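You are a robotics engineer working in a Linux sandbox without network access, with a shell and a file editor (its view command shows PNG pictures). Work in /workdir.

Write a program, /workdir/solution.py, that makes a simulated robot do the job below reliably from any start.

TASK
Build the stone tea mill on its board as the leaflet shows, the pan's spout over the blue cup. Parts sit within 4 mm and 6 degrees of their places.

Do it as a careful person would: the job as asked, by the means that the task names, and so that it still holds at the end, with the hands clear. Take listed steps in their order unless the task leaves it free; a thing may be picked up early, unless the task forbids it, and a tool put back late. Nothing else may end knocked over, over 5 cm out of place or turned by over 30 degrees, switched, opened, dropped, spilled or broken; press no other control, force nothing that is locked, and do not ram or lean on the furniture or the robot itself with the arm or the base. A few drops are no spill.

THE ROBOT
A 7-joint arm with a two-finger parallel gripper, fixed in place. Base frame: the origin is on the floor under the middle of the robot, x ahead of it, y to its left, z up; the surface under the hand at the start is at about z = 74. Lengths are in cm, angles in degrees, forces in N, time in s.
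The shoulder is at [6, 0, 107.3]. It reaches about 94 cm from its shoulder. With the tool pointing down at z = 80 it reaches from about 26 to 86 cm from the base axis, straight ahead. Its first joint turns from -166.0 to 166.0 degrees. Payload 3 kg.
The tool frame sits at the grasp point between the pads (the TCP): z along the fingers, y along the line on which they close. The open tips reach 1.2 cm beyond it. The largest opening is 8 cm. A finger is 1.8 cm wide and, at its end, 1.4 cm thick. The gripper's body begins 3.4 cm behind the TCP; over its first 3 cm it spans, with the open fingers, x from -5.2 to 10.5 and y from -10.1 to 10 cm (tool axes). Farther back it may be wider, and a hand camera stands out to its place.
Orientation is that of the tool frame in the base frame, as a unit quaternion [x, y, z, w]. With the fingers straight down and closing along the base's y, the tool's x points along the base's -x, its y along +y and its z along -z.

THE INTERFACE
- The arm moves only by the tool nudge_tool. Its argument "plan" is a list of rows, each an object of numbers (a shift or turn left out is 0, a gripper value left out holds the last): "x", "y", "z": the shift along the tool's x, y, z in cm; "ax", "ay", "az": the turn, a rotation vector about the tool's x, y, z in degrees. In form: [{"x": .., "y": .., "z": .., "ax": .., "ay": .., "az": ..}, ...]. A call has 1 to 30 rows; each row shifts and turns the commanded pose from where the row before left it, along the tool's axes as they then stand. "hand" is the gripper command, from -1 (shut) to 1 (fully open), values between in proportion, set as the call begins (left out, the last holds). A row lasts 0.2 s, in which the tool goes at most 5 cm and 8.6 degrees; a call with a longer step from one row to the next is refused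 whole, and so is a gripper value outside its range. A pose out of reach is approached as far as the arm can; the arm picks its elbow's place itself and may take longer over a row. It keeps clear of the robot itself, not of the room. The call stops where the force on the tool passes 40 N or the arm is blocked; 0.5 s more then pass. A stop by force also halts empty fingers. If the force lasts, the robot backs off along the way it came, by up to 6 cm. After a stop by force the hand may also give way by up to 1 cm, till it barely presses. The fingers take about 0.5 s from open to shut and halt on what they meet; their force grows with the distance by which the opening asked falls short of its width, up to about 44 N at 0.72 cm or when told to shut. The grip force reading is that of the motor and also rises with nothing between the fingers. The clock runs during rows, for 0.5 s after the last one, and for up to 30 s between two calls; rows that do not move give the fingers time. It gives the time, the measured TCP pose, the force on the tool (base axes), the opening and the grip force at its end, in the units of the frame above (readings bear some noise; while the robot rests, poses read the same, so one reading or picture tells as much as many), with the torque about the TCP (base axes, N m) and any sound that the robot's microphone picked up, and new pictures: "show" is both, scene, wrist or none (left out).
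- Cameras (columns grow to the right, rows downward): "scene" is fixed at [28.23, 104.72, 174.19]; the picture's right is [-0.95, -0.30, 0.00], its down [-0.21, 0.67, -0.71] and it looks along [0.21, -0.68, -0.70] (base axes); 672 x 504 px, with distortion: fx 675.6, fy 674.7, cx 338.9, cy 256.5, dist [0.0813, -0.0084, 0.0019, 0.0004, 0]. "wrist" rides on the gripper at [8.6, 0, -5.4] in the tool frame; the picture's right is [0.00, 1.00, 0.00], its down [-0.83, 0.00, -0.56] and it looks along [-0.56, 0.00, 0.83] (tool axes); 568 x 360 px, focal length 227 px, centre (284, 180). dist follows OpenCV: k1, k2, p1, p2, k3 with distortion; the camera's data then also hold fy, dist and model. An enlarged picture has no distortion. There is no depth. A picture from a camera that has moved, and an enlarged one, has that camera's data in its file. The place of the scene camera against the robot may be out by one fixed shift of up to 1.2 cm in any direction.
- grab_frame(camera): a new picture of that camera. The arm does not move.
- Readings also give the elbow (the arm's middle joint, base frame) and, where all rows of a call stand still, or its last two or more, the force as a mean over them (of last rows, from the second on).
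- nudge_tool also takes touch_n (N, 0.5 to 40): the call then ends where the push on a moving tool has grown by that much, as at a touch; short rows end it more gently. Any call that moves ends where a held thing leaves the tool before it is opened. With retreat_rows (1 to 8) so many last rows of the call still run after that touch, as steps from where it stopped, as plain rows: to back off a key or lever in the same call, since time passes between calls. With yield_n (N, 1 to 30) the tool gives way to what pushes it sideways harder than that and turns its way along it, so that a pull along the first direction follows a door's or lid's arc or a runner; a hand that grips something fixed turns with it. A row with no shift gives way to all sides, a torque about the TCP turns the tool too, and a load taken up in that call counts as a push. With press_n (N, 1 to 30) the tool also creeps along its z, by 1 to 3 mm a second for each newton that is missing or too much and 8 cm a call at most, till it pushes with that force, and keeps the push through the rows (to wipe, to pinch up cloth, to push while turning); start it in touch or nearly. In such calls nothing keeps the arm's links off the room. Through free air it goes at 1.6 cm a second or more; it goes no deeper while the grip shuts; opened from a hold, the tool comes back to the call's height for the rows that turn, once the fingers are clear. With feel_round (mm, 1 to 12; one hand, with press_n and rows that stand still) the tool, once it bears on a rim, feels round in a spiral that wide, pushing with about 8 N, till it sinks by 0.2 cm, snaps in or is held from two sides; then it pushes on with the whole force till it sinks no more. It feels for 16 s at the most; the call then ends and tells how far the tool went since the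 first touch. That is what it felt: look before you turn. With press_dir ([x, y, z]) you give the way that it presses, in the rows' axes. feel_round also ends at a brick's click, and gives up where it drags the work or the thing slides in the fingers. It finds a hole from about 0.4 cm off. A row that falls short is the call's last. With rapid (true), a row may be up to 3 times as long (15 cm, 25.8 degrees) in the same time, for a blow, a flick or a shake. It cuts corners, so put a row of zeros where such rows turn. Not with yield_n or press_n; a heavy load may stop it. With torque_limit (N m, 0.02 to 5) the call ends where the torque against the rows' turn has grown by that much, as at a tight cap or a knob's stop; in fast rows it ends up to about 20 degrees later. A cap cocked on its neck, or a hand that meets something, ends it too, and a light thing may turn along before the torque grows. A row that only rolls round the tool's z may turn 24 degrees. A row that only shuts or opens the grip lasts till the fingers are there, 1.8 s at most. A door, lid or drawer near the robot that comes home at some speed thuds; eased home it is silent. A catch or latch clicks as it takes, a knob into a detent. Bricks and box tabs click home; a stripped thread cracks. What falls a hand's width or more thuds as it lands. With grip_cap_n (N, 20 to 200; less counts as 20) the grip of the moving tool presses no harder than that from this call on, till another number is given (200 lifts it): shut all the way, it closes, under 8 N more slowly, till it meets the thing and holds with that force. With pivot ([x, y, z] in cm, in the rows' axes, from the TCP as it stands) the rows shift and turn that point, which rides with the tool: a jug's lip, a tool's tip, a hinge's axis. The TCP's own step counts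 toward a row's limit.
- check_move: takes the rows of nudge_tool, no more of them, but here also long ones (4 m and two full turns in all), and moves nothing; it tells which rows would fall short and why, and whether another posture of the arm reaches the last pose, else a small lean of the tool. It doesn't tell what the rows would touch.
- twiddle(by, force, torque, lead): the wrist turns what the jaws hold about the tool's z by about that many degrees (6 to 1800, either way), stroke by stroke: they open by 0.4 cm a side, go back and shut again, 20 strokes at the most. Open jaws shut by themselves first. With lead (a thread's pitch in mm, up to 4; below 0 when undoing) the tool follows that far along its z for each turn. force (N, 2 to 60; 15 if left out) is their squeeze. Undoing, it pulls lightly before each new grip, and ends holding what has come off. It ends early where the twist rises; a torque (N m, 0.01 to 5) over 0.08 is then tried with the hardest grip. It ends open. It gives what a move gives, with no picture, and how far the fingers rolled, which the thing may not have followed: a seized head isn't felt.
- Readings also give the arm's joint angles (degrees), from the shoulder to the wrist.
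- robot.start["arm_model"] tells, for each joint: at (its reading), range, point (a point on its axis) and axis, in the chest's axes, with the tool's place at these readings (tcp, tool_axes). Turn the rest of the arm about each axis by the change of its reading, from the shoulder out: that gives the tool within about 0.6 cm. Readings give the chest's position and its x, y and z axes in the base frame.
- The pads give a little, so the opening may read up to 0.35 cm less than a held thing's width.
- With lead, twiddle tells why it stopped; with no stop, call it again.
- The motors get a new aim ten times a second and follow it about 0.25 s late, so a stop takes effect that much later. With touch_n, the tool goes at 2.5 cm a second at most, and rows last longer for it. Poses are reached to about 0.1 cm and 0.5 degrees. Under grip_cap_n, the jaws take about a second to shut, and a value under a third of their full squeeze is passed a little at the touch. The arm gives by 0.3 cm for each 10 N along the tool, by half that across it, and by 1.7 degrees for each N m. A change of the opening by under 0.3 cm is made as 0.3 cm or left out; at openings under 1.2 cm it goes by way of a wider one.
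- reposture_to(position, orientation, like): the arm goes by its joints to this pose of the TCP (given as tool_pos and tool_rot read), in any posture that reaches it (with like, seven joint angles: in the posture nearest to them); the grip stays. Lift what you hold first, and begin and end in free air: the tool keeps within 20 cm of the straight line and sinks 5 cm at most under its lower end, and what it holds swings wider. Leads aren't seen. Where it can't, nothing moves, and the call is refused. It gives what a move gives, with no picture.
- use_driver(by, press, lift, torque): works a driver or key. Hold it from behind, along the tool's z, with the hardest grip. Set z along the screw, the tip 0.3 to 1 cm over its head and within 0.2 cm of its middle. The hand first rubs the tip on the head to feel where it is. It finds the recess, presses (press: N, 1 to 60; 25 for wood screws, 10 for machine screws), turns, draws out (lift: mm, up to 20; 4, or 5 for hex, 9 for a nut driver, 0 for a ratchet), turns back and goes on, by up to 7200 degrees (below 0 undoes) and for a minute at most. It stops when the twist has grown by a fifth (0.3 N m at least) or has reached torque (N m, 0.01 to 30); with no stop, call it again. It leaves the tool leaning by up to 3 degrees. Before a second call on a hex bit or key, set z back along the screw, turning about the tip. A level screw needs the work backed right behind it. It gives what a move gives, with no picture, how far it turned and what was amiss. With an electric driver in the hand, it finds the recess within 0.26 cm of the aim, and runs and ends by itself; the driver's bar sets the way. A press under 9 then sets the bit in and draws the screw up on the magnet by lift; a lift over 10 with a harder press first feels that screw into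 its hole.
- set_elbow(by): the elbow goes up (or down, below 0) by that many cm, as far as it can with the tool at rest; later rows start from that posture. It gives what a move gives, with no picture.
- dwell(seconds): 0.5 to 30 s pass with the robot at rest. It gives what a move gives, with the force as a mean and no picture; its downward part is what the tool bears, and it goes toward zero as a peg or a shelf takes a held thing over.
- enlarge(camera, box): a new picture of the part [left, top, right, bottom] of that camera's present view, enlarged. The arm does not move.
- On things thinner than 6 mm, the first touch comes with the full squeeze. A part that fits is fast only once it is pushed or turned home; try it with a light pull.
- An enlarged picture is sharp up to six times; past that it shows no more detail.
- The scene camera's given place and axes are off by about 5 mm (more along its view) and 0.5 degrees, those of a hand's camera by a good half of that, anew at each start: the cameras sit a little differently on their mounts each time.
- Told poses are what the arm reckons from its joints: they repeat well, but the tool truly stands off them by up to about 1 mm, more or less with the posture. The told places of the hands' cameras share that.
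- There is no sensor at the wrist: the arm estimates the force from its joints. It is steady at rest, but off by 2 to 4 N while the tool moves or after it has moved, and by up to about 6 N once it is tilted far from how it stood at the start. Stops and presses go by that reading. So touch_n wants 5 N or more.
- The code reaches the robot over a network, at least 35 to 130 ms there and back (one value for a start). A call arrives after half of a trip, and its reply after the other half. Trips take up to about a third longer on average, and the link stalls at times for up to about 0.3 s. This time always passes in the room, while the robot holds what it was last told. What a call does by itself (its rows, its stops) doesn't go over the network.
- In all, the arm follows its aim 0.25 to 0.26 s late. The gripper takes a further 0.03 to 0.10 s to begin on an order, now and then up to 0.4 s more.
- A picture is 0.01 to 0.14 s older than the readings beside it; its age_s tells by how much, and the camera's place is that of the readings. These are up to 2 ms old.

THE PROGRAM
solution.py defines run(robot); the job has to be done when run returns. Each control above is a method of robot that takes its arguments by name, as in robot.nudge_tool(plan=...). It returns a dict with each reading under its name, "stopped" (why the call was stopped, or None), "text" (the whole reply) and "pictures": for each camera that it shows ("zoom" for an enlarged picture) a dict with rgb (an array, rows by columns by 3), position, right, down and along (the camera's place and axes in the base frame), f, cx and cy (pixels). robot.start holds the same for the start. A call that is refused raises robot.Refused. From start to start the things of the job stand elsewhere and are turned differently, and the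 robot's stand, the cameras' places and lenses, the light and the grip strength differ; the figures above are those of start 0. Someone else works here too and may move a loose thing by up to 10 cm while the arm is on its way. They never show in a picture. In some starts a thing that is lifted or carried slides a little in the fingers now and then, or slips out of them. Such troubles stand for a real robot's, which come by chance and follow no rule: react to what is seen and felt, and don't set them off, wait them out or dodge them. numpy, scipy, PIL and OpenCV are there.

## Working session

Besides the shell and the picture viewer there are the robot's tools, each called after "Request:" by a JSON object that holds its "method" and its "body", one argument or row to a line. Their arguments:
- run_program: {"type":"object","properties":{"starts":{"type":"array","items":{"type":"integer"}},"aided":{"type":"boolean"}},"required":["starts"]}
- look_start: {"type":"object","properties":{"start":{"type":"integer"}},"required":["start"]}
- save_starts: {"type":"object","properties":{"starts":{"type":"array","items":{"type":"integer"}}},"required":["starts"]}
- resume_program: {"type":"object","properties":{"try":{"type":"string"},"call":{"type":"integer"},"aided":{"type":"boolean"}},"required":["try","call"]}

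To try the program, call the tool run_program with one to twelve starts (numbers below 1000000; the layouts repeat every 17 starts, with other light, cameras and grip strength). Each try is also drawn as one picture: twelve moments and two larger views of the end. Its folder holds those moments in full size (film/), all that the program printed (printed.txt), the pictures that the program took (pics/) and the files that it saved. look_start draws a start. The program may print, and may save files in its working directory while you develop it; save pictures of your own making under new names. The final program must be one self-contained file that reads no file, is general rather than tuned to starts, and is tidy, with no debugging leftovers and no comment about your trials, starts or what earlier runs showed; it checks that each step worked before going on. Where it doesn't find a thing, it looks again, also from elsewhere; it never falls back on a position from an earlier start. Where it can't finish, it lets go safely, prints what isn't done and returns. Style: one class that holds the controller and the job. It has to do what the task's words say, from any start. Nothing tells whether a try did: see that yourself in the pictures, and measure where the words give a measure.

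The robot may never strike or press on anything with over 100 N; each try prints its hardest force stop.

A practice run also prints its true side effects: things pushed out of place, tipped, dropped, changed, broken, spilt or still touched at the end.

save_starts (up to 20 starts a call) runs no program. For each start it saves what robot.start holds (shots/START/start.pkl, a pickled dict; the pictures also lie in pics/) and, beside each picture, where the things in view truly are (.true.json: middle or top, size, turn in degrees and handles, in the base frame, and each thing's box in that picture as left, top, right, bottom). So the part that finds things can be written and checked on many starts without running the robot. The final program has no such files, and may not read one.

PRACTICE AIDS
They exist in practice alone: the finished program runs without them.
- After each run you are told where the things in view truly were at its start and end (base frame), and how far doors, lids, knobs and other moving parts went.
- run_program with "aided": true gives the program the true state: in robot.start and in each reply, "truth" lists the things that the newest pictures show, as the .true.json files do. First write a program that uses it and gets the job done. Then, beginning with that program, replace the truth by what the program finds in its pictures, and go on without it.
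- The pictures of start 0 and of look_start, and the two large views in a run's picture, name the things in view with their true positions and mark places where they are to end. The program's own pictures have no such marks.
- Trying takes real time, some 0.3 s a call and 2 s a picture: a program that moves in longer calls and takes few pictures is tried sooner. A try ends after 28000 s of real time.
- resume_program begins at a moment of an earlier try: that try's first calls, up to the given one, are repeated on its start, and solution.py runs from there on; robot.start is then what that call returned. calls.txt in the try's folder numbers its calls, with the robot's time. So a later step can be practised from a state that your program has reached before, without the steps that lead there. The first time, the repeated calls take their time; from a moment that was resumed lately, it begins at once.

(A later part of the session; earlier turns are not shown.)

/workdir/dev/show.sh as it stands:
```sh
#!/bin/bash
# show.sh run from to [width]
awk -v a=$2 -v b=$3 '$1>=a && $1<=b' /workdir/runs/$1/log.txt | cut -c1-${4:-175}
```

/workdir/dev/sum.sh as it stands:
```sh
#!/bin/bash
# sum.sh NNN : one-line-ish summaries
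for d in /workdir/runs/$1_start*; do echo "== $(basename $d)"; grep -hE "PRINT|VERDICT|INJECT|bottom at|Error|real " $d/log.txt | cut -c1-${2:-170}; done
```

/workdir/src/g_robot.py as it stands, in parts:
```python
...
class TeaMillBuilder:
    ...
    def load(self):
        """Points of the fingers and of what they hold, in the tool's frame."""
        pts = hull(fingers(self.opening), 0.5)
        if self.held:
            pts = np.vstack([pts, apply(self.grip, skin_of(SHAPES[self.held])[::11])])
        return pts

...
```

Request:
{"method": "run_program", "body": {
  "starts": [4,14,16,0,2,5,8,9],
  "aided": true
}}

```text
start 4: the program ran to its end; ended at 1120 s after 998 calls; force stops 0; side effects: none; picture: runs/020_start4/film.png
truly, at the start (base frame, cm): mill leg middle [34.2, 60.8, 78.3], turned 148.0 degrees; mill leg middle [33.8, 51.0, 78.3], turned 56.0 degrees; mill leg middle [54.4, 45.0, 78.3], turned 136.0 degrees; mill leg middle [42.4, 52.4, 78.3], turned -171.0 degrees; powder cup middle [-6.7, 78.7, 76.5], turned 142.0 degrees; mill seat middle [0.8, 59.0, 75.8], turned -31.0 degrees; copper pan middle [16.3, 69.7, 75.1], turned 75.0 degrees; bed stone middle [-12.9, 68.2, 76.9], turned -132.0 degrees; runner stone middle [42.0, 31.1, 76.1], turned -110.0 degrees; crank arm middle [40.1, 47.2, 74.6], turned 114.0 degrees; crank handle middle [49.8, 38.1, 76.8], turned -51.0 degrees; hopper middle [62.0, 44.6, 75.8], turned 133.0 degrees; mill brush middle [45.8, 11.7, 79.7], turned -49.0 degrees; peg rack middle [39.2, 19.2, 75.0], turned -49.0 degrees; mill board middle [23.5, 43.7, 75.2], turned -45.0 degrees
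truly, at the end (base frame, cm): mill leg middle [12.9, 46.7, 79.4], turned 0.0 degrees; mill leg middle [24.2, 47.4, 79.4], turned 62.0 degrees; mill leg middle [18.2, 52.7, 79.4], turned -27.0 degrees; powder cup middle [26.6, 40.0, 77.4], turned 88.0 degrees; mill seat middle [18.5, 47.1, 84.2], turned -41.0 degrees; copper pan middle [19.7, 46.2, 84.9], turned -41.0 degrees; bed stone middle [18.6, 47.1, 87.0], turned -157.0 degrees; runner stone middle [18.7, 47.2, 89.5], turned -131.0 degrees; crank arm middle [15.0, 42.9, 89.3], turned -132.0 degrees; crank handle middle [13.6, 41.4, 91.4], turned -62.0 degrees; hopper middle [18.7, 47.2, 92.2], turned 152.0 degrees; mill brush middle [33.0, 39.9, 80.0], turned 39.0 degrees; mill board middle [22.8, 43.3, 75.2], turned -41.0 degrees; peg rack middle [39.2, 19.2, 75.0], turned -49.0 degrees
[110] leg 2: it slipped out of the fingers
[587] leg 2: it slipped out of the fingers
[633] leg 2: it slipped out of the fingers
[996] The tea mill is built.

start 14: the program ran to its end; ended at 649 s after 607 calls; force stops 0; side effects: none; picture: runs/020_start14/film.png
truly, at the start (base frame, cm): mill leg middle [55.4, 31.8, 78.3], turned 152.0 degrees; mill leg middle [29.4, 24.5, 78.3], turned 155.0 degrees; mill leg middle [25.9, 54.0, 78.3], turned 7.0 degrees; mill leg middle [14.4, 30.1, 78.3], turned -172.0 degrees; powder cup middle [0.0, 51.9, 76.5], turned -119.0 degrees; mill seat middle [-9.4, 60.5, 75.8], turned 139.0 degrees; copper pan middle [12.7, 66.7, 75.1], turned 77.0 degrees; bed stone middle [-17.1, 76.7, 76.9], turned -50.0 degrees; runner stone middle [39.1, 29.6, 76.1], turned 77.0 degrees; crank arm middle [46.4, 42.9, 74.6], turned 150.0 degrees; crank handle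 middle [23.7, 21.9, 76.8], turned -83.0 degrees; hopper middle [52.0, 24.0, 75.8], turned -123.0 degrees; mill brush middle [44.8, 4.1, 79.7], turned -55.0 degrees; mill board middle [20.0, 40.1, 75.2], turned -45.0 degrees; leaflet middle [50.8, 61.4, 87.3], turned -44.0 degrees; peg rack middle [39.1, 12.3, 75.0], turned -55.0 degrees
truly, at the end (base frame, cm): mill leg middle [21.5, 44.3, 79.4], turned -164.0 degrees; mill leg middle [15.8, 38.6, 79.4], turned -175.0 degrees; mill leg middle [10.2, 44.3, 79.4], turned -21.0 degrees; mill leg middle [15.8, 49.9, 79.4], turned -80.0 degrees; powder cup middle [23.4, 36.6, 77.4], turned -104.0 degrees; mill seat middle [15.9, 44.3, 84.2], turned 135.0 degrees; copper pan middle [17.0, 43.3, 84.9], turned -45.0 degrees; bed stone middle [15.9, 44.4, 87.0], turned -73.0 degrees; runner stone middle [15.9, 44.5, 89.5], turned -135.0 degrees; crank arm middle [11.8, 40.6, 89.3], turned -137.0 degrees; crank handle middle [10.3, 39.1, 91.4], turned -10.0 degrees; hopper middle [15.9, 44.5, 92.2], turned -78.0 degrees; mill brush middle [29.9, 36.1, 80.0], turned 19.0 degrees; mill board middle [19.9, 40.2, 75.2], turned -45.0 degrees; leaflet middle [50.8, 61.4, 87.3], turned -44.0 degrees
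[349] crank handle: the fingers missed it
[393] crank handle: the fingers missed it
[423] crank handle: the fingers missed it
[453] crank handle: the fingers missed it
[487] crank handle: the fingers missed it
[605] The tea mill is built.

start 16: the program ran to its end; ended at 555 s after 452 calls; force stops 0; side effects: none; picture: runs/020_start16/film.png
truly, at the start (base frame, cm): mill leg middle [67.2, -1.5, 78.3], turned -130.0 degrees; mill leg middle [52.6, -2.8, 78.3], turned 94.0 degrees; mill leg middle [52.4, -18.8, 78.3], turned -152.0 degrees; mill leg middle [63.6, 5.4, 78.3], turned -178.0 degrees; powder cup middle [68.6, 55.9, 76.5], turned 89.0 degrees; mill seat middle [48.4, 40.4, 75.8], turned -85.0 degrees; copper pan middle [66.2, 40.4, 75.1], turned 45.0 degrees; bed stone middle [55.0, 65.4, 76.9], turned 64.0 degrees; runner stone middle [62.8, -17.9, 76.1], turned -89.0 degrees; crank arm middle [40.6, 10.5, 74.6], turned -102.0 degrees; crank handle middle [70.2, 7.0, 76.8], turned -167.0 degrees; hopper middle [72.6, -14.0, 75.8], turned 165.0 degrees; mill brush middle [46.0, -24.0, 79.7], turned -90.0 degrees; peg rack middle [46.0, -14.0, 75.0], turned -90.0 degrees
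truly, at the end (base frame, cm): mill leg middle [48.5, 16.0, 79.4], turned -54.0 degrees; mill leg middle [56.6, 16.0, 79.4], turned 123.0 degrees; mill leg middle [56.6, 24.0, 79.4], turned -91.0 degrees; mill leg middle [48.5, 24.1, 79.4], turned 24.0 degrees; powder cup middle [52.5, 9.2, 77.4], turned 106.0 degrees; mill seat middle [52.6, 20.1, 84.2], turned -90.0 degrees; copper pan middle [52.6, 18.6, 84.9], turned -90.0 degrees; bed stone middle [52.6, 20.0, 87.0], turned 28.0 degrees; runner stone middle [52.6, 20.0, 89.5], turned -180.0 degrees; crank arm middle [46.9, 20.0, 89.3], turned 179.0 degrees; crank handle middle [44.8, 20.0, 91.4], turned -155.0 degrees; hopper middle [52.5, 20.0, 92.2], turned -165.0 degrees; mill brush middle [56.7, 4.4, 80.0], turned -29.0 degrees; mill board middle [52.5, 14.3, 75.2], turned -90.0 degrees; peg rack middle [46.0, -14.0, 75.0], turned -90.0 degrees
[156] leg 4: it slipped out of the fingers
[450] The tea mill is built.

start 0: the program ran to its end; ended at 502 s after 409 calls; force stops 0; side effects: none; picture: runs/020_start0/film.png
truly, at the start (base frame, cm): mill leg middle [74.0, -3.8, 78.3], turned -165.0 degrees; mill leg middle [59.1, -2.2, 78.3], turned 147.0 degrees; mill leg middle [45.2, 5.1, 78.3], turned -104.0 degrees; mill leg middle [49.3, -1.2, 78.3], turned -112.0 degrees; powder cup middle [70.8, 28.2, 76.5], turned -42.0 degrees; mill seat middle [51.3, 37.9, 75.8], turned -20.0 degrees; copper pan middle [70.0, 42.1, 75.1], turned -9.0 degrees; bed stone middle [52.4, 53.1, 76.9], turned -114.0 degrees; runner stone middle [73.9, 5.9, 76.1], turned -18.0 degrees; crank arm middle [76.2, -13.1, 74.6], turned -57.0 degrees; crank handle middle [46.8, -9.8, 76.8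], turned 1.0 degrees; hopper middle [63.9, -9.4, 75.8], turned 20.0 degrees; mill brush middle [53.6, -29.3, 79.7], turned -90.0 degrees; peg rack middle [53.6, -19.3, 75.0], turned -90.0 degrees
truly, at the end (base frame, cm): mill leg middle [61.5, 16.1, 79.4], turned -180.0 degrees; mill leg middle [53.6, 24.1, 79.4], turned -63.0 degrees; mill leg middle [61.5, 24.1, 79.4], turned -136.0 degrees; mill leg middle [53.5, 16.1, 79.4], turned -96.0 degrees; powder cup middle [57.5, 9.4, 77.4], turned 176.0 degrees; mill seat middle [57.6, 20.1, 84.2], turned 0.0 degrees; copper pan middle [57.6, 18.6, 84.9], turned -91.0 degrees; bed stone middle [57.6, 20.1, 87.0], turned -137.0 degrees; runner stone middle [57.6, 20.3, 89.5], turned -179.0 degrees; crank arm middle [51.9, 20.2, 89.3], turned -179.0 degrees; crank handle middle [49.8, 20.2, 91.4], turned 31.0 degrees; hopper middle [57.5, 20.3, 92.2], turned 48.0 degrees; mill brush middle [61.7, 4.4, 80.0], turned -29.0 degrees; mill board middle [57.5, 14.3, 75.2], turned -90.0 degrees; peg rack middle [53.6, -19.3, 75.0], turned -90.0 degrees
[407] The tea mill is built.

start 2: the program ran to its end; ended at 453 s after 401 calls; force stops 0; side effects: none; picture: runs/020_start2/film.png
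truly, at the start (base frame, cm): mill leg middle [44.8, 38.9, 78.3], turned -95.0 degrees; mill leg middle [54.3, 42.4, 78.3], turned 67.0 degrees; mill leg middle [48.8, 68.0, 78.3], turned 108.0 degrees; mill leg middle [57.5, 56.2, 78.3], turned 75.0 degrees; powder cup middle [-19.8, 66.9, 76.5], turned 56.0 degrees; mill seat middle [2.3, 48.3, 75.8], turned -1.0 degrees; copper pan middle [-1.7, 65.3, 75.1], turned 92.0 degrees; bed stone middle [-17.7, 48.4, 76.9], turned -158.0 degrees; runner stone middle [47.0, 58.6, 76.1], turned -82.0 degrees; crank arm middle [34.0, 64.1, 74.6], turned 32.0 degrees; crank handle middle [49.0, 73.0, 76.8], turned 50.0 degrees; hopper middle [29.0, 72.1, 75.8], turned 173.0 degrees; mill brush middle [64.0, 46.0, 79.7], turned 0.0 degrees; mill board middle [25.7, 52.5, 75.2], turned 0.0 degrees; peg rack middle [54.0, 46.0, 75.0], turned 0.0 degrees
truly, at the end (base frame, cm): mill leg middle [16.0, 56.6, 79.4], turned -42.0 degrees; mill leg middle [24.0, 56.6, 79.4], turned 113.0 degrees; mill leg middle [16.0, 48.6, 79.4], turned 79.0 degrees; mill leg middle [24.0, 48.6, 79.4], turned 103.0 degrees; powder cup middle [30.8, 52.6, 77.4], turned 58.0 degrees; mill seat middle [20.0, 52.6, 84.2], turned 0.0 degrees; copper pan middle [21.5, 52.6, 84.9], turned 0.0 degrees; bed stone middle [20.0, 52.6, 87.0], turned 163.0 degrees; runner stone middle [20.0, 52.7, 89.5], turned -91.0 degrees; crank arm middle [19.9, 47.1, 89.3], turned -91.0 degrees; crank handle middle [19.8, 45.1, 91.4], turned 78.0 degrees; hopper middle [20.0, 52.7, 92.2], turned 171.0 degrees; mill brush middle [35.6, 56.8, 80.0], turned 8.0 degrees; mill board middle [25.7, 52.5, 75.2], turned 0.0 degrees; peg rack middle [54.0, 46.0, 75.0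], turned 0.0 degrees
[399] The tea mill is built.

start 5: the program ran to its end; ended at 492 s after 407 calls; force stops 0; side effects: none; picture: runs/020_start5/film.png
truly, at the start (base frame, cm): mill leg middle [49.0, 26.8, 78.3], turned 64.0 degrees; mill leg middle [32.9, 55.7, 78.3], turned -136.0 degrees; mill leg middle [54.5, 33.3, 78.3], turned 10.0 degrees; mill leg middle [42.3, 7.7, 78.3], turned 108.0 degrees; powder cup middle [1.8, 82.9, 76.5], turned -173.0 degrees; mill seat middle [5.2, 52.8, 75.8], turned -36.0 degrees; copper pan middle [18.2, 68.0, 75.1], turned 110.0 degrees; bed stone middle [-2.7, 63.2, 76.9], turned 51.0 degrees; runner stone middle [67.2, 32.6, 76.1], turned -74.0 degrees; crank arm middle [50.4, 42.0, 74.6], turned 80.0 degrees; crank handle middle [34.6, 15.7, 76.8], turned -45.0 degrees; hopper middle [57.1, 22.5, 75.8], turned 100.0 degrees; mill brush middle [52.9, 6.9, 79.7], turned -45.0 degrees; peg rack middle [45.8, 13.9, 75.0], turned -45.0 degrees; mill board middle [27.0, 40.1, 75.2], turned -45.0 degrees
truly, at the end (base frame, cm): mill leg middle [17.3, 44.2, 79.4], turned -177.0 degrees; mill leg middle [23.0, 38.5, 79.4], turned -137.0 degrees; mill leg middle [28.6, 44.2, 79.4], turned 11.0 degrees; mill leg middle [23.0, 49.9, 79.4], turned -177.0 degrees; powder cup middle [30.6, 36.6, 77.4], turned 171.0 degrees; mill seat middle [23.0, 44.2, 84.2], turned -135.0 degrees; copper pan middle [24.1, 43.1, 84.9], turned -45.0 degrees; bed stone middle [23.1, 44.1, 87.0], turned 27.0 degrees; runner stone middle [23.2, 44.1, 89.5], turned -134.0 degrees; crank arm middle [19.3, 40.1, 89.3], turned -134.0 degrees; crank handle middle [17.8, 38.6, 91.4], turned -23.0 degrees;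 hopper middle [23.2, 44.1, 92.2], turned 147.0 degrees; mill brush middle [37.1, 36.1, 80.0], turned 31.0 degrees; mill board middle [27.1, 40.1, 75.2], turned -45.0 degrees; leaflet middle [53.5, 68.9, 87.3], turned -41.0 degrees
[405] The tea mill is built.

start 8: the program ran to its end; ended at 482 s after 410 calls; force stops 0; side effects: none; picture: runs/020_start8/film.png
truly, at the start (base frame, cm): mill leg middle [41.0, 56.4, 78.3], turned 166.0 degrees; mill leg middle [58.6, 36.1, 78.3], turned -74.0 degrees; mill leg middle [16.5, 43.0, 78.3], turned 67.0 degrees; mill leg middle [68.6, 41.0, 78.3], turned -43.0 degrees; powder cup middle [6.4, 82.7, 76.5], turned 171.0 degrees; mill seat middle [11.3, 55.2, 75.8], turned -43.0 degrees; copper pan middle [23.4, 69.7, 75.1], turned 75.0 degrees; bed stone middle [1.4, 66.4, 76.9], turned 64.0 degrees; runner stone middle [48.1, 34.5, 76.1], turned 47.0 degrees; crank arm middle [60.3, 44.2, 74.6], turned -88.0 degrees; crank handle middle [49.1, 47.1, 76.8], turned -111.0 degrees; hopper middle [57.7, 22.7, 75.8], turned 153.0 degrees; mill brush middle [58.5, 9.7, 79.7], turned -48.0 degrees; mill board middle [30.6, 43.7, 75.2], turned -45.0 degrees; leaflet middle [54.4, 73.7, 87.3], turned -38.0 degrees
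truly, at the end (base frame, cm): mill leg middle [26.5, 42.1, 79.4], turned 106.0 degrees; mill leg middle [26.6, 53.4, 79.4], turned -39.0 degrees; mill leg middle [32.2, 47.7, 79.4], turned 50.0 degrees; mill leg middle [20.9, 47.8, 79.4], turned 76.0 degrees; powder cup middle [34.2, 40.2, 77.4], turned 153.0 degrees; mill seat middle [26.6, 47.8, 84.2], turned -45.0 degrees; copper pan middle [27.7, 46.8, 84.9], turned -45.0 degrees; bed stone middle [26.7, 47.8, 87.0], turned 40.0 degrees; runner stone middle [26.8, 47.9, 89.5], turned -135.0 degrees; crank arm middle [22.8, 43.9, 89.3], turned -135.0 degrees; crank handle middle [21.3, 42.5, 91.4], turned -118.0 degrees; hopper middle [26.8, 47.9, 92.2], turned -162.0 degrees; mill brush middle [40.5, 39.6, 80.0], turned 27.0 degrees; mill board middle [30.6, 43.7, 75.2], turned -45.0 degrees
[408] The tea mill is built.

start 9: the program ran to its end; ended at 650 s after 566 calls; force stops 0; side effects: none; picture: runs/020_start9/film.png
truly, at the start (base frame, cm): mill leg middle [32.2, 10.5, 78.3], turned -15.0 degrees; mill leg middle [45.8, 0.2, 78.3], turned 36.0 degrees; mill leg middle [49.5, -8.7, 78.3], turned -24.0 degrees; mill leg middle [44.6, -5.4, 78.3], turned -172.0 degrees; powder cup middle [50.1, 64.2, 76.5], turned -20.0 degrees; mill seat middle [36.8, 46.8, 75.8], turned 1.0 degrees; copper pan middle [55.8, 42.8, 75.1], turned 30.0 degrees; bed stone middle [36.7, 66.2, 76.9], turned -178.0 degrees; runner stone middle [57.8, -2.0, 76.1], turned -4.0 degrees; crank arm middle [55.7, 27.6, 74.6], turned 168.0 degrees; crank handle middle [57.0, -13.2, 76.8], turned -132.0 degrees; hopper middle [66.0, -12.5, 75.8], turned 169.0 degrees; mill brush middle [36.0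, -19.0, 79.7], turned -90.0 degrees; mill board middle [42.5, 19.3, 75.2], turned -90.0 degrees
truly, at the end (base frame, cm): mill leg middle [46.6, 21.1, 79.4], turned -46.0 degrees; mill leg middle [38.6, 29.1, 79.4], turned 154.0 degrees; mill leg middle [38.6, 21.1, 79.4], turned 36.0 degrees; mill leg middle [46.6, 29.1, 79.4], turned 143.0 degrees; powder cup middle [42.5, 14.4, 77.4], turned -45.0 degrees; mill seat middle [42.6, 25.1, 84.2], turned 0.0 degrees; copper pan middle [42.7, 23.5, 84.9], turned -89.0 degrees; bed stone middle [42.6, 25.0, 87.0], turned 148.0 degrees; runner stone middle [42.7, 25.1, 89.5], turned 179.0 degrees; crank arm middle [37.0, 25.1, 89.3], turned -180.0 degrees; crank handle middle [35.0, 25.1, 91.4], turned -125.0 degrees; hopper middle [42.7, 25.1, 92.2], turned -146.0 degrees; mill brush middle [46.8, 9.4, 80.0], turned -16.0 degrees; mill board middle [42.6, 19.3, 75.2], turned -90.0 degrees; leaflet middle [79.7, 16.8, 87.3], turned -94.0 degrees
[96] leg 1: no grip is within reach
[140] leg 1: no grip is within reach
[317] pan: the pan is not where it was
[564] The tea mill is built.
```

```bash
cd /workdir; dev/sum.sh 020 | grep -E "==|VERD|real"; dev/show.sh 020_start14 338 352 180; grep -E "hold|grasp" runs/020_start14/log.txt | awk '$1>340 && $1<540'
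```

```text
== 020_start0
409  VERDICT 13 max 0.38 ['runner 0.27 y1 t0', 'handle 0.38 y0 t2']
409  real 642 s mount [-0.01 -0.13  0.1  -0.11 -0.16  0.06]
== 020_start14
607  VERDICT 13 max 0.36 ['arm 0.28 y-2 t2', 'handle 0.36 y0 t2']
607  real 747 s mount [-0.19 -0.73  0.32 -0.28 -0.    0.33]
== 020_start16
452  VERDICT 13 max 0.35 ['handle 0.35 y0 t2']
452  real 681 s mount [ 0.12  0.09 -0.38 -0.08 -0.13 -0.2 ]
== 020_start2
401  VERDICT 13 max 0.25 []
401  real 618 s mount [-0.34  0.11  0.34 -0.15  0.12 -0.01]
== 020_start4
998  VERDICT 13 max 0.27 ['runner 0.27 y0 t0', 'hopper 0.27 y0 t0', 'leg 0.09 y0 t180']
998  real 1241 s mount [-0.13  0.27 -0.2  -0.4  -0.09  0.2 ]
== 020_start5
407  VERDICT 13 max 0.38 ['arm 0.26 y1 t2', 'handle 0.38 y0 t2']
407  real 649 s mount [-0.25  0.02 -0.7  -0.2   0.08 -0.2 ]
== 020_start8
410  VERDICT 13 max 0.30 ['runner 0.3 y0 t0', 'hopper 0.3 y0 t0']
410  real 640 s mount [-0.31 -0.16 -0.24 -0.16 -0.27 -0.08]
== 020_start9
566  VERDICT 13 max 0.27 ['handle 0.27 y0 t2']
566  real 748 s mount [ 0.07 -0.32 -0.24 -0.14  0.43  0.06]
339   fit0 CRANK q 0.90 n 54 moved 0.07/2.0 lean 2.0 | vs truth [ 0.15 -0.03  0.03] yaw -0.4 tilt 2
339   fit CRANK q 0.90 n 54 moved 0.07/2.0 lean 2.0 | vs truth [ 0.15 -0.03  0.03] yaw -0.4 tilt 2
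339  work_on crank handle t=391
339   grasp crank handle t=391
341    nudge 1 {'hand': -0.15, 'grip_cap_n': 200} pos [10.56 39.21 93.45] F [ 1.5 -1.9  0. ] w 3.55 0.1 
344    fit0 HANDLE q 0.79 n 100 moved 0.16/0.0 lean 0.0 | vs truth [-0.04 -0.15 -0.01] tilt 0
344    fit HANDLE q 0.79 n 100 moved 0.16/0.0 lean 0.0 | vs truth [-0.04 -0.15 -0.01] tilt 0
345    nudge 4 {'touch_n': 8} pos [23.76 21.86 81.8 ] F [ 1.7 -0.2  2.7] w 3.55 0.1 
346    nudge 9 {'touch_n': 8} pos [23.76 21.86 81.81] F [ 1.7 -0.3  2.7] w 3.55 0.1 
347    fit0 HANDLE q 0.79 n 103 moved 0.01/0.0 lean 0.0 | vs truth [-0.03 -0.16 -0.01] tilt 0
347    fit HANDLE q 0.79 n 103 moved 0.01/0.0 lean 0.0 | vs truth [-0.03 -0.16 -0.01] tilt 0
348    nudge 1 {'hand': -1.0, 'grip_cap_n': 200} pos [23.76 21.86 81.81] F [ 1.7 -0.4  2.7] w 0.0 25.5 
349    nudge 1 {'hand': -0.15, 'grip_cap_n': 200} pos [23.76 21.86 81.81] F [ 1.7 -0.3  2.7] w 3.4 0.0 
349  PRINT crank handle: the fingers missed it
349  set_down t=403
349  review [23.79 21.86 76.8 ] t=403
369   grasp crank handle t=420
413   grasp crank handle t=450
443   grasp crank handle t=479
473   grasp crank handle t=507
507   grasp crank handle t=537
524    hold (0, 0, 3.8) polar [ 51.  28.  78.  65.   0. -10.]
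538   grasp hopper t=566
```

```bash
cd /workdir && dev/show.sh 020_start9 74 175 150 | grep -v "fit" | uniq -f1 -c | head -40
```

```text
      1  74   search LEAFLET q 0.73 merit 0.42 [79.63 16.89 87.28] yaw -94 lean 0 | vs truth [-0.07  0.09 -0.02] yaw 0.2 tilt 0 5s
      1  74   search RACK q 0.62 merit 0.57 [35.9  -9.04 75.03] yaw -90 lean 0 | vs truth [-0.1  -0.04  0.03] yaw 0.1 tilt 0 10s
      1  74   search SEAT q 0.55 merit 0.49 [36.67 46.8  75.86] yaw -179 lean 0 | vs truth [-0.13 -0.    0.06] yaw -179.9 tilt 0 15s
      1  74   search PAN q 0.57 merit 0.50 [55.67 42.76 74.94] yaw 30 lean 0 | vs truth [-0.13 -0.04 -0.16] yaw 0.3 tilt 0 37s
      1  74   search RUNNER q 0.64 merit 0.51 [57.73 -2.04 76.2 ] yaw -0 lean 0 | vs truth [-0.07 -0.04  0.1 ] yaw 3.7 tilt 0 8s
      1  74   search BED q 0.75 merit 0.61 [36.48 66.12 76.97] yaw 5 lean 0 | vs truth [-0.22 -0.08  0.07] tilt 0 7s
      1  74   search CUP q 0.61 merit 0.53 [49.93 64.19 76.59] yaw 10 lean 0 | vs truth [-0.17 -0.01  0.09] tilt 0 6s
      1  74   search HANDLE q 0.57 merit 0.53 [ 57.02 -13.27  76.75] yaw -8 lean 0 | vs truth [ 0.02 -0.07 -0.05] tilt 0 8s
      1  74   search BRUSH q 0.65 merit 0.53 [ 35.93 -19.02  79.78] yaw -0 lean 0 | vs truth [-0.07 -0.02  0.08] tilt 0 10s
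      1  74   search HOPPER q 0.63 merit 0.53 [ 65.9  -12.43  75.8 ] yaw 0 lean 0 | vs truth [-0.1   0.07  0.  ] tilt 0 15s
      1  74   search LEG q 0.53 merit 0.43 [32.1  10.39 78.33] yaw -0 lean 0 | vs truth [-0.1  -0.11  0.03] tilt 0 11s
      1  74   search LEG q 0.57 merit 0.39 [44.51 -5.42 78.34] yaw -0 lean 0 | vs truth [-0.09 -0.02  0.04] tilt 0 6s
      1  74   search LEG q 0.49 merit 0.39 [49.42 -8.67 78.36] yaw -0 lean 0 | vs truth [-0.08  0.03  0.06] tilt 0 9s
      1  74   search LEG q 0.55 merit 0.34 [45.64  0.15 78.37] yaw 1 lean 0 | vs truth [-0.16 -0.05  0.07] tilt 0 10s
      1  74   search CRANK q 0.71 merit 0.65 [55.62 27.63 74.58] yaw -12 lean 0 | vs truth [-0.08  0.03 -0.02] yaw -0.1 tilt 0 9s
      1  74  work_on leg 1 t=57
      1  74   grasp leg 1 t=57
      1  75    check_move row 12, 13, 14 (row 12: the arm would meet the robot's body; short by 1.6 cm and 0.0 degrees; anothe
      1  76    check_move row 11, 12, 13 (row 11: the arm would meet the robot's body; short by 1.6 cm and 0.0 degrees; anothe
      1  77    check_move row 14, 15, 16 (row 14: the arm would meet the robot's body; short by 1.7 cm and 0.0 degrees; anothe
      1  78    check_move row 10, 11, 12 (row 10: the arm would meet the robot's body; short by 1.6 cm and 0.0 degrees; anothe
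      1  79    check_move row 15, 16, 17 (row 15: the arm would meet the robot's body; short by 1.8 cm and 0.0 degrees; anothe
      1  80    check_move row 9, 10, 11 (row 9: the arm would meet the robot's body; short by 1.6 cm and 0.0 degrees; another 
      1  81    check_move row 16, 17, 18 (row 16: the arm would meet the robot's body; short by 1.6 cm and 0.0 degrees; anothe
      1  82    check_move row 8, 9, 10 (row 8: the arm would meet the robot's body; short by 1.7 cm and 0.0 degrees; another p
      1  83    check_move row 18, 19, 20, 21 (row 18: the arm would meet the robot's body; short by 1.6 cm and 0.0 degrees; an
      1  84    check_move row 7, 8, 9 (row 7: the arm would meet the robot's body; short by 1.6 cm and 0.0 degrees; another po
      1  85    check_move row 10, 11, 12 (row 10: the arm would meet the robot's body; short by 1.5 cm and 1.0 degrees; anothe
      1  86    check_move row 12, 13 (row 12: the arm would meet the robot's body; short by 1.6 cm and 0.0 degrees; another po
      1  87    check_move row 11, 12 (row 11: the arm would meet the robot's body; short by 1.6 cm and 0.0 degrees; another po
      1  88    check_move row 14, 15 (row 14: the arm would meet the robot's body; short by 1.7 cm and 0.0 degrees; another po
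      1  89    check_move row 10, 11 (row 10: the arm would meet the robot's body; short by 1.6 cm and 0.0 degrees; another po
      1  90    check_move row 15, 16 (row 15: the arm would meet the robot's body; short by 1.8 cm and 0.0 degrees; another po
      1  91    check_move row 9, 10 (row 9: the arm would meet the robot's body; short by 1.6 cm and 0.0 degrees; another post
      1  92    check_move row 16, 17 (row 16: the arm would meet the robot's body; short by 1.6 cm and 0.0 degrees; another po
      1  93    check_move row 8, 9 (row 8: the arm would meet the robot's body; short by 1.7 cm and 0.0 degrees; another postu
      1  94    check_move row 18, 19 (row 18: the arm would meet the robot's body; short by 1.6 cm and 0.0 degrees; another po
      1  95    check_move row 7, 8 (row 7: the arm would meet the robot's body; short by 1.6 cm and 0.0 degrees; another postu
      1  96    check_move row 19, 20 (row 19: the arm would meet the robot's body; short by 1.8 cm and 0.0 degrees; another po
      1  96  PRINT leg 1: no grip is within reach
```

```bash
cd /workdir && grep -E "hold " runs/020_start9/log.txt | head -3; grep check_move runs/020_start9/log.txt | head -1; grep -h "check_move" runs/020_*/log.txt | sed 's/.*(row [0-9]*: //; s/;.*//' | sort | uniq -c; grep -c check_move runs/020_*/log.txt; python - <<'EOF'
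import pickle
s=pickle.load(open('/workdir/shots/0/start.pkl','rb'))
import pprint
pprint.pprint(s['arm_model'],width=200,compact=True)
EOF
```

```text
182    hold (0, 0, 6.3) polar [ 22.  28.  80.  58.  -0. -10.]
205    hold (0, 0, 6.3) polar [ -8.  39.  80. 118.   0.   0.]
228    hold (0, 0, 6.3) polar [-11.  44.  80.  -9.  -0.  -0.]
 75    check_move row 12, 13, 14 (row 12: the arm would meet the robot's body; short by 1.6 cm and 0.0 degrees; anothe
      1 229     check_move row 2, 3, 4, 5, 6, 7, 8, 9, 10, 11, 12, 13, 14, 15, 16, 17, 18, 19, 20, 21, 22, 23, 24, 25, 26, 28 (
      2 joint
      1 joint 1 a
      2 joint 1 at i
      4 joint 1 at its en
      1 joint 1 at its end (1
      1 joint 1 at its end (1 is 
      6 joint 1 at its end (1 is at t
      3 joint 1 at its end (1 is at the s
      5 joint 1 at its end (1 is at the sh
      3 joint 1 at its end (1 is at the shoul
     28 joint 1 at its end (1 is at the shoulder)
      2 joint 1, 2 a
      2 joint 1, 7 at its end (1 is at
      1 joint 1, 7 at its end (1 is at the sho
      9 joint 1, 7 at its end (1 is at the shoulde
     10 joint 1, 7 at its end (1 is at the shoulder)
     47 joint 4 at its end (1 is at the shoulder)
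     36 the arm would meet the robot's body
runs/020_start0/log.txt:0
runs/020_start14/log.txt:25
runs/020_start16/log.txt:0
runs/020_start2/log.txt:0
runs/020_start4/log.txt:81
runs/020_start5/log.txt:0
runs/020_start8/log.txt:0
runs/020_start9/log.txt:58
{'at': [-4.57, -22.07, -19.8, 138.95, -8.27, 62.16, -19.12],
 'axis': [[0.0, 0.0, 1.0], [0.0797, 0.9968, 0.0], [-0.3745, 0.0299, 0.9267], [0.3878, 0.9129, 0.1272], [0.8355, -0.2899, -0.4668], [0.3278, 0.9448, 0.0], [0.0003, -0.0001, -1.0]],
 'point': [[6.0, 0.0, 0.0], [6.0, 0.0, 0.0], [-5.83, 0.95, 29.29], [1.11, -2.41, 32.2], [36.41, -15.91, 21.5], [36.41, -15.91, 21.5], [44.73, -18.8, 10.8]],
 'range': [[-164.0, 164.0], [-99.0, 99.0], [-164.0, 164.0], [6.0, 174.0], [-164.0, 164.0], [-33.0, 179.0], [-209.0, 119.0]],
 'slides': [False, False, False, False, False, False, False],
 'tcp': [44.73, -18.8, 0.8],
 'tool_axes': [[-1.0, 0.0002, -0.0003], [0.0002, 1.0, -0.0001], [0.0003, -0.0001, -1.0]]}
```

```bash
cd /workdir && dev/show.sh 020_start4 105 700 165 | grep -vE "fit|check_move|nudge" | head -70
```

```text
106    hold (0, 0, 6.3) polar [ 55.  64.  80. -52.   0.   0.]
108   insert leg 2 t=118
110  PRINT leg 2: it slipped out of the fingers
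110  set_down t=124
110  review [13.45 48.36 88.72] t=124
130   find_tumbled leg 2 [13.45 48.36 77.4 ] t=139
130    search LEG q 0.25 merit 0.14 [25.09 45.73 85.8 ] yaw -41 lean 152 | vs truth [ 0.89 -1.67  6.4 ] tilt 0 4s
130   search BOARD q 0.64 merit 0.53 [22.82 43.21 75.23] yaw -41 lean 0 | vs truth [ 0.02 -0.09  0.03] yaw -0.4 tilt 0 4s
130   mounted 1 lost ['leg 2']
130  seek leg 2 t=139
130   review [13.45 48.36 88.72] t=139
151    find_tumbled leg 2 [13.45 48.36 77.4 ] t=168
151     search LEG q 0.15 merit 0.09 [25.4  45.46 87.38] yaw -88 lean 163 | vs truth [ 1.2  -1.94  7.98] tilt 0 3s
151    find_tumbled leg 4 [13.45 48.36 77.4 ] t=168
151     search LEG q 0.31 merit 0.17 [34.07 51.26 78.44] yaw -28 lean 7 | vs truth [0.27 0.26 0.14] tilt 0 3s
163     search LEG q 0.17 merit 0.12 [40.46 44.13 75.27] yaw 109 lean 90 | vs truth [  8.26  -7.57 -10.93] tilt 29 2s
163    mounted 1 lost ['leg 2', 'leg 4']
163   review [23.69 44.82 74.  ] t=186
183    find_tumbled leg 2 [23.69 44.82 81.05] t=204
183     search LEG q 0.19 merit 0.11 [43.01 62.2  74.03] yaw 132 lean 61 | vs truth [ 4.21  2.   -1.17] tilt 90 3s
183    find_tumbled leg 4 [23.69 44.82 81.05] t=204
183     search LEG q 0.49 merit 0.30 [38.79 60.25 75.23] yaw -88 lean 90 | vs truth [-0.01  0.05  0.03] tilt 90 3s
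231     search LEG none 0s
231    find_tumbled crank arm [23.69 44.82 81.05] t=204
231     search CRANK q 0.45 merit 0.33 [40.57 45.32 74.67] yaw -73 lean 2 | vs truth [-0.03 -0.08  0.07] yaw -0.2 tilt 0 4s
244     search CRANK q 0.75 merit 0.62 [40.53 45.33 74.61] yaw -73 lean 1 | vs truth [-0.07 -0.07  0.01] yaw -0.2 tilt 0 2s
244    mounted 1 lost ['leg 2', 'leg 4']
244   review [ 3.09 44.82 74.  ] t=238
288    find_tumbled leg 2 [ 3.09 44.82 75.12] t=259
288     search LEG q 0.31 merit 0.23 [-9.78 65.28 80.8 ] yaw -55 lean 67 | vs truth [-15.98  16.38  -6.6 ] tilt 26 1s
300     search LEG q 0.10 merit 0.06 [-18.75  52.47  75.77] yaw -164 lean 80 | vs truth [ -7.45 -11.43 -12.83] tilt 23 3s
300    find_tumbled leg 4 [ 3.09 44.82 75.12] t=271
300     search LEG q 0.41 merit 0.32 [-10.24  65.77  79.33] yaw -26 lean 42 | vs truth [ 1.06  1.87 -9.27] tilt 23 2s
312     search LEG q 0.21 merit 0.12 [-11.24  68.61  82.01] yaw 138 lean 131 | vs truth [ 0.96  3.91 -4.99] tilt 23 3s
312    mounted 1 lost ['leg 2', 'leg 4']
312   review [23.69 62.99 74.  ] t=289
332    find_tumbled leg 2 [23.69 62.99 75.12] t=308
332     search LEG q 0.22 merit 0.15 [37.89 47.93 76.43] yaw 175 lean 130 | vs truth [ -0.91 -12.27   1.23] tilt 90 3s
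332    find_tumbled leg 4 [23.69 62.99 75.12] t=308
332     search LEG q 0.23 merit 0.16 [37.96 47.81 76.41] yaw 161 lean 50 | vs truth [ -0.84 -12.39   1.21] tilt 90 3s
332    mounted 1 lost ['leg 2', 'leg 4']
332   review [ 3.09 62.99 74.  ] t=308
353    find_tumbled leg 2 [ 3.09 62.99 76.9 ] t=336
353     search LEG q 0.10 merit 0.08 [-21.04  66.84  74.4 ] yaw -97 lean 78 | vs truth [-27.34  -0.26 -14.6 ] tilt 23 2s
353    find_tumbled leg 4 [ 3.09 62.99 76.9 ] t=336
353     search LEG q 0.11 merit 0.08 [-22.46  67.27  73.95] yaw -141 lean 99 | vs truth [-28.76   0.17 -15.05] tilt 23 2s
353    mounted 1 lost ['leg 2', 'leg 4']
353   review [23.69 26.66 74.  ] t=336
374    find_tumbled leg 2 [23.69 26.66 75.12] t=365
374     search LEG q 0.18 merit 0.13 [38.46 45.3  76.24] yaw 109 lean 55 | vs truth [14.26 -2.1  -3.16] tilt 0 2s
374    find_tumbled leg 4 [23.69 26.66 75.12] t=365
374     search LEG q 0.23 merit 0.16 [38.53 45.34 76.14] yaw -4 lean 124 | vs truth [14.33 -2.06 -3.26] tilt 0 3s
374    mounted 1 lost ['leg 2', 'leg 4']
374   review [44.29 44.82 74.  ] t=365
395    find_tumbled leg 2 [44.29 44.82 75.12] t=393
395     search LEG q 0.51 merit 0.34 [38.85 60.22 75.15] yaw 47 lean 90 | vs truth [ 0.05  0.02 -0.05] tilt 90 2s
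407     search LEG q 0.49 merit 0.35 [38.86 60.19 75.21] yaw 113 lean 89 | vs truth [ 0.06 -0.01  0.01] tilt 90 2s
407    find_tumbled leg 4 [44.29 44.82 75.12] t=405
407     search LEG q 0.51 merit 0.34 [38.85 60.22 75.15] yaw -101 lean 90 | vs truth [ 0.05  0.02 -0.05] tilt 90 3s
419     search LEG q 0.54 merit 0.39 [38.82 60.21 75.16] yaw 18 lean 91 | vs truth [ 0.02  0.01 -0.04] tilt 90 2s
419    mounted 1 lost ['leg 2']
419   review [44.29 62.99 74.  ] t=424
441    find_tumbled leg 2 [44.29 62.99 79.8 ] t=454
441     search LEG q 0.15 merit 0.09 [25.69 52.3  76.79] yaw 49 lean 128 | vs truth [ 1.49  4.9  -2.61] tilt 0 2s
441    mounted 1 lost ['leg 2']
441   review [-17.51  62.99  74.  ] t=454
461    find_tumbled leg 2 [-17.51  62.99  77.75] t=477
461     search LEG q 0.23 merit 0.11 [-12.97  69.44  82.09] yaw 108 lean 27 | vs truth [ 2.63  1.34 -7.71] tilt 20 3s
461    mounted 1 lost ['leg 2']
461   review [44.29 26.66 74.  ] t=477
```

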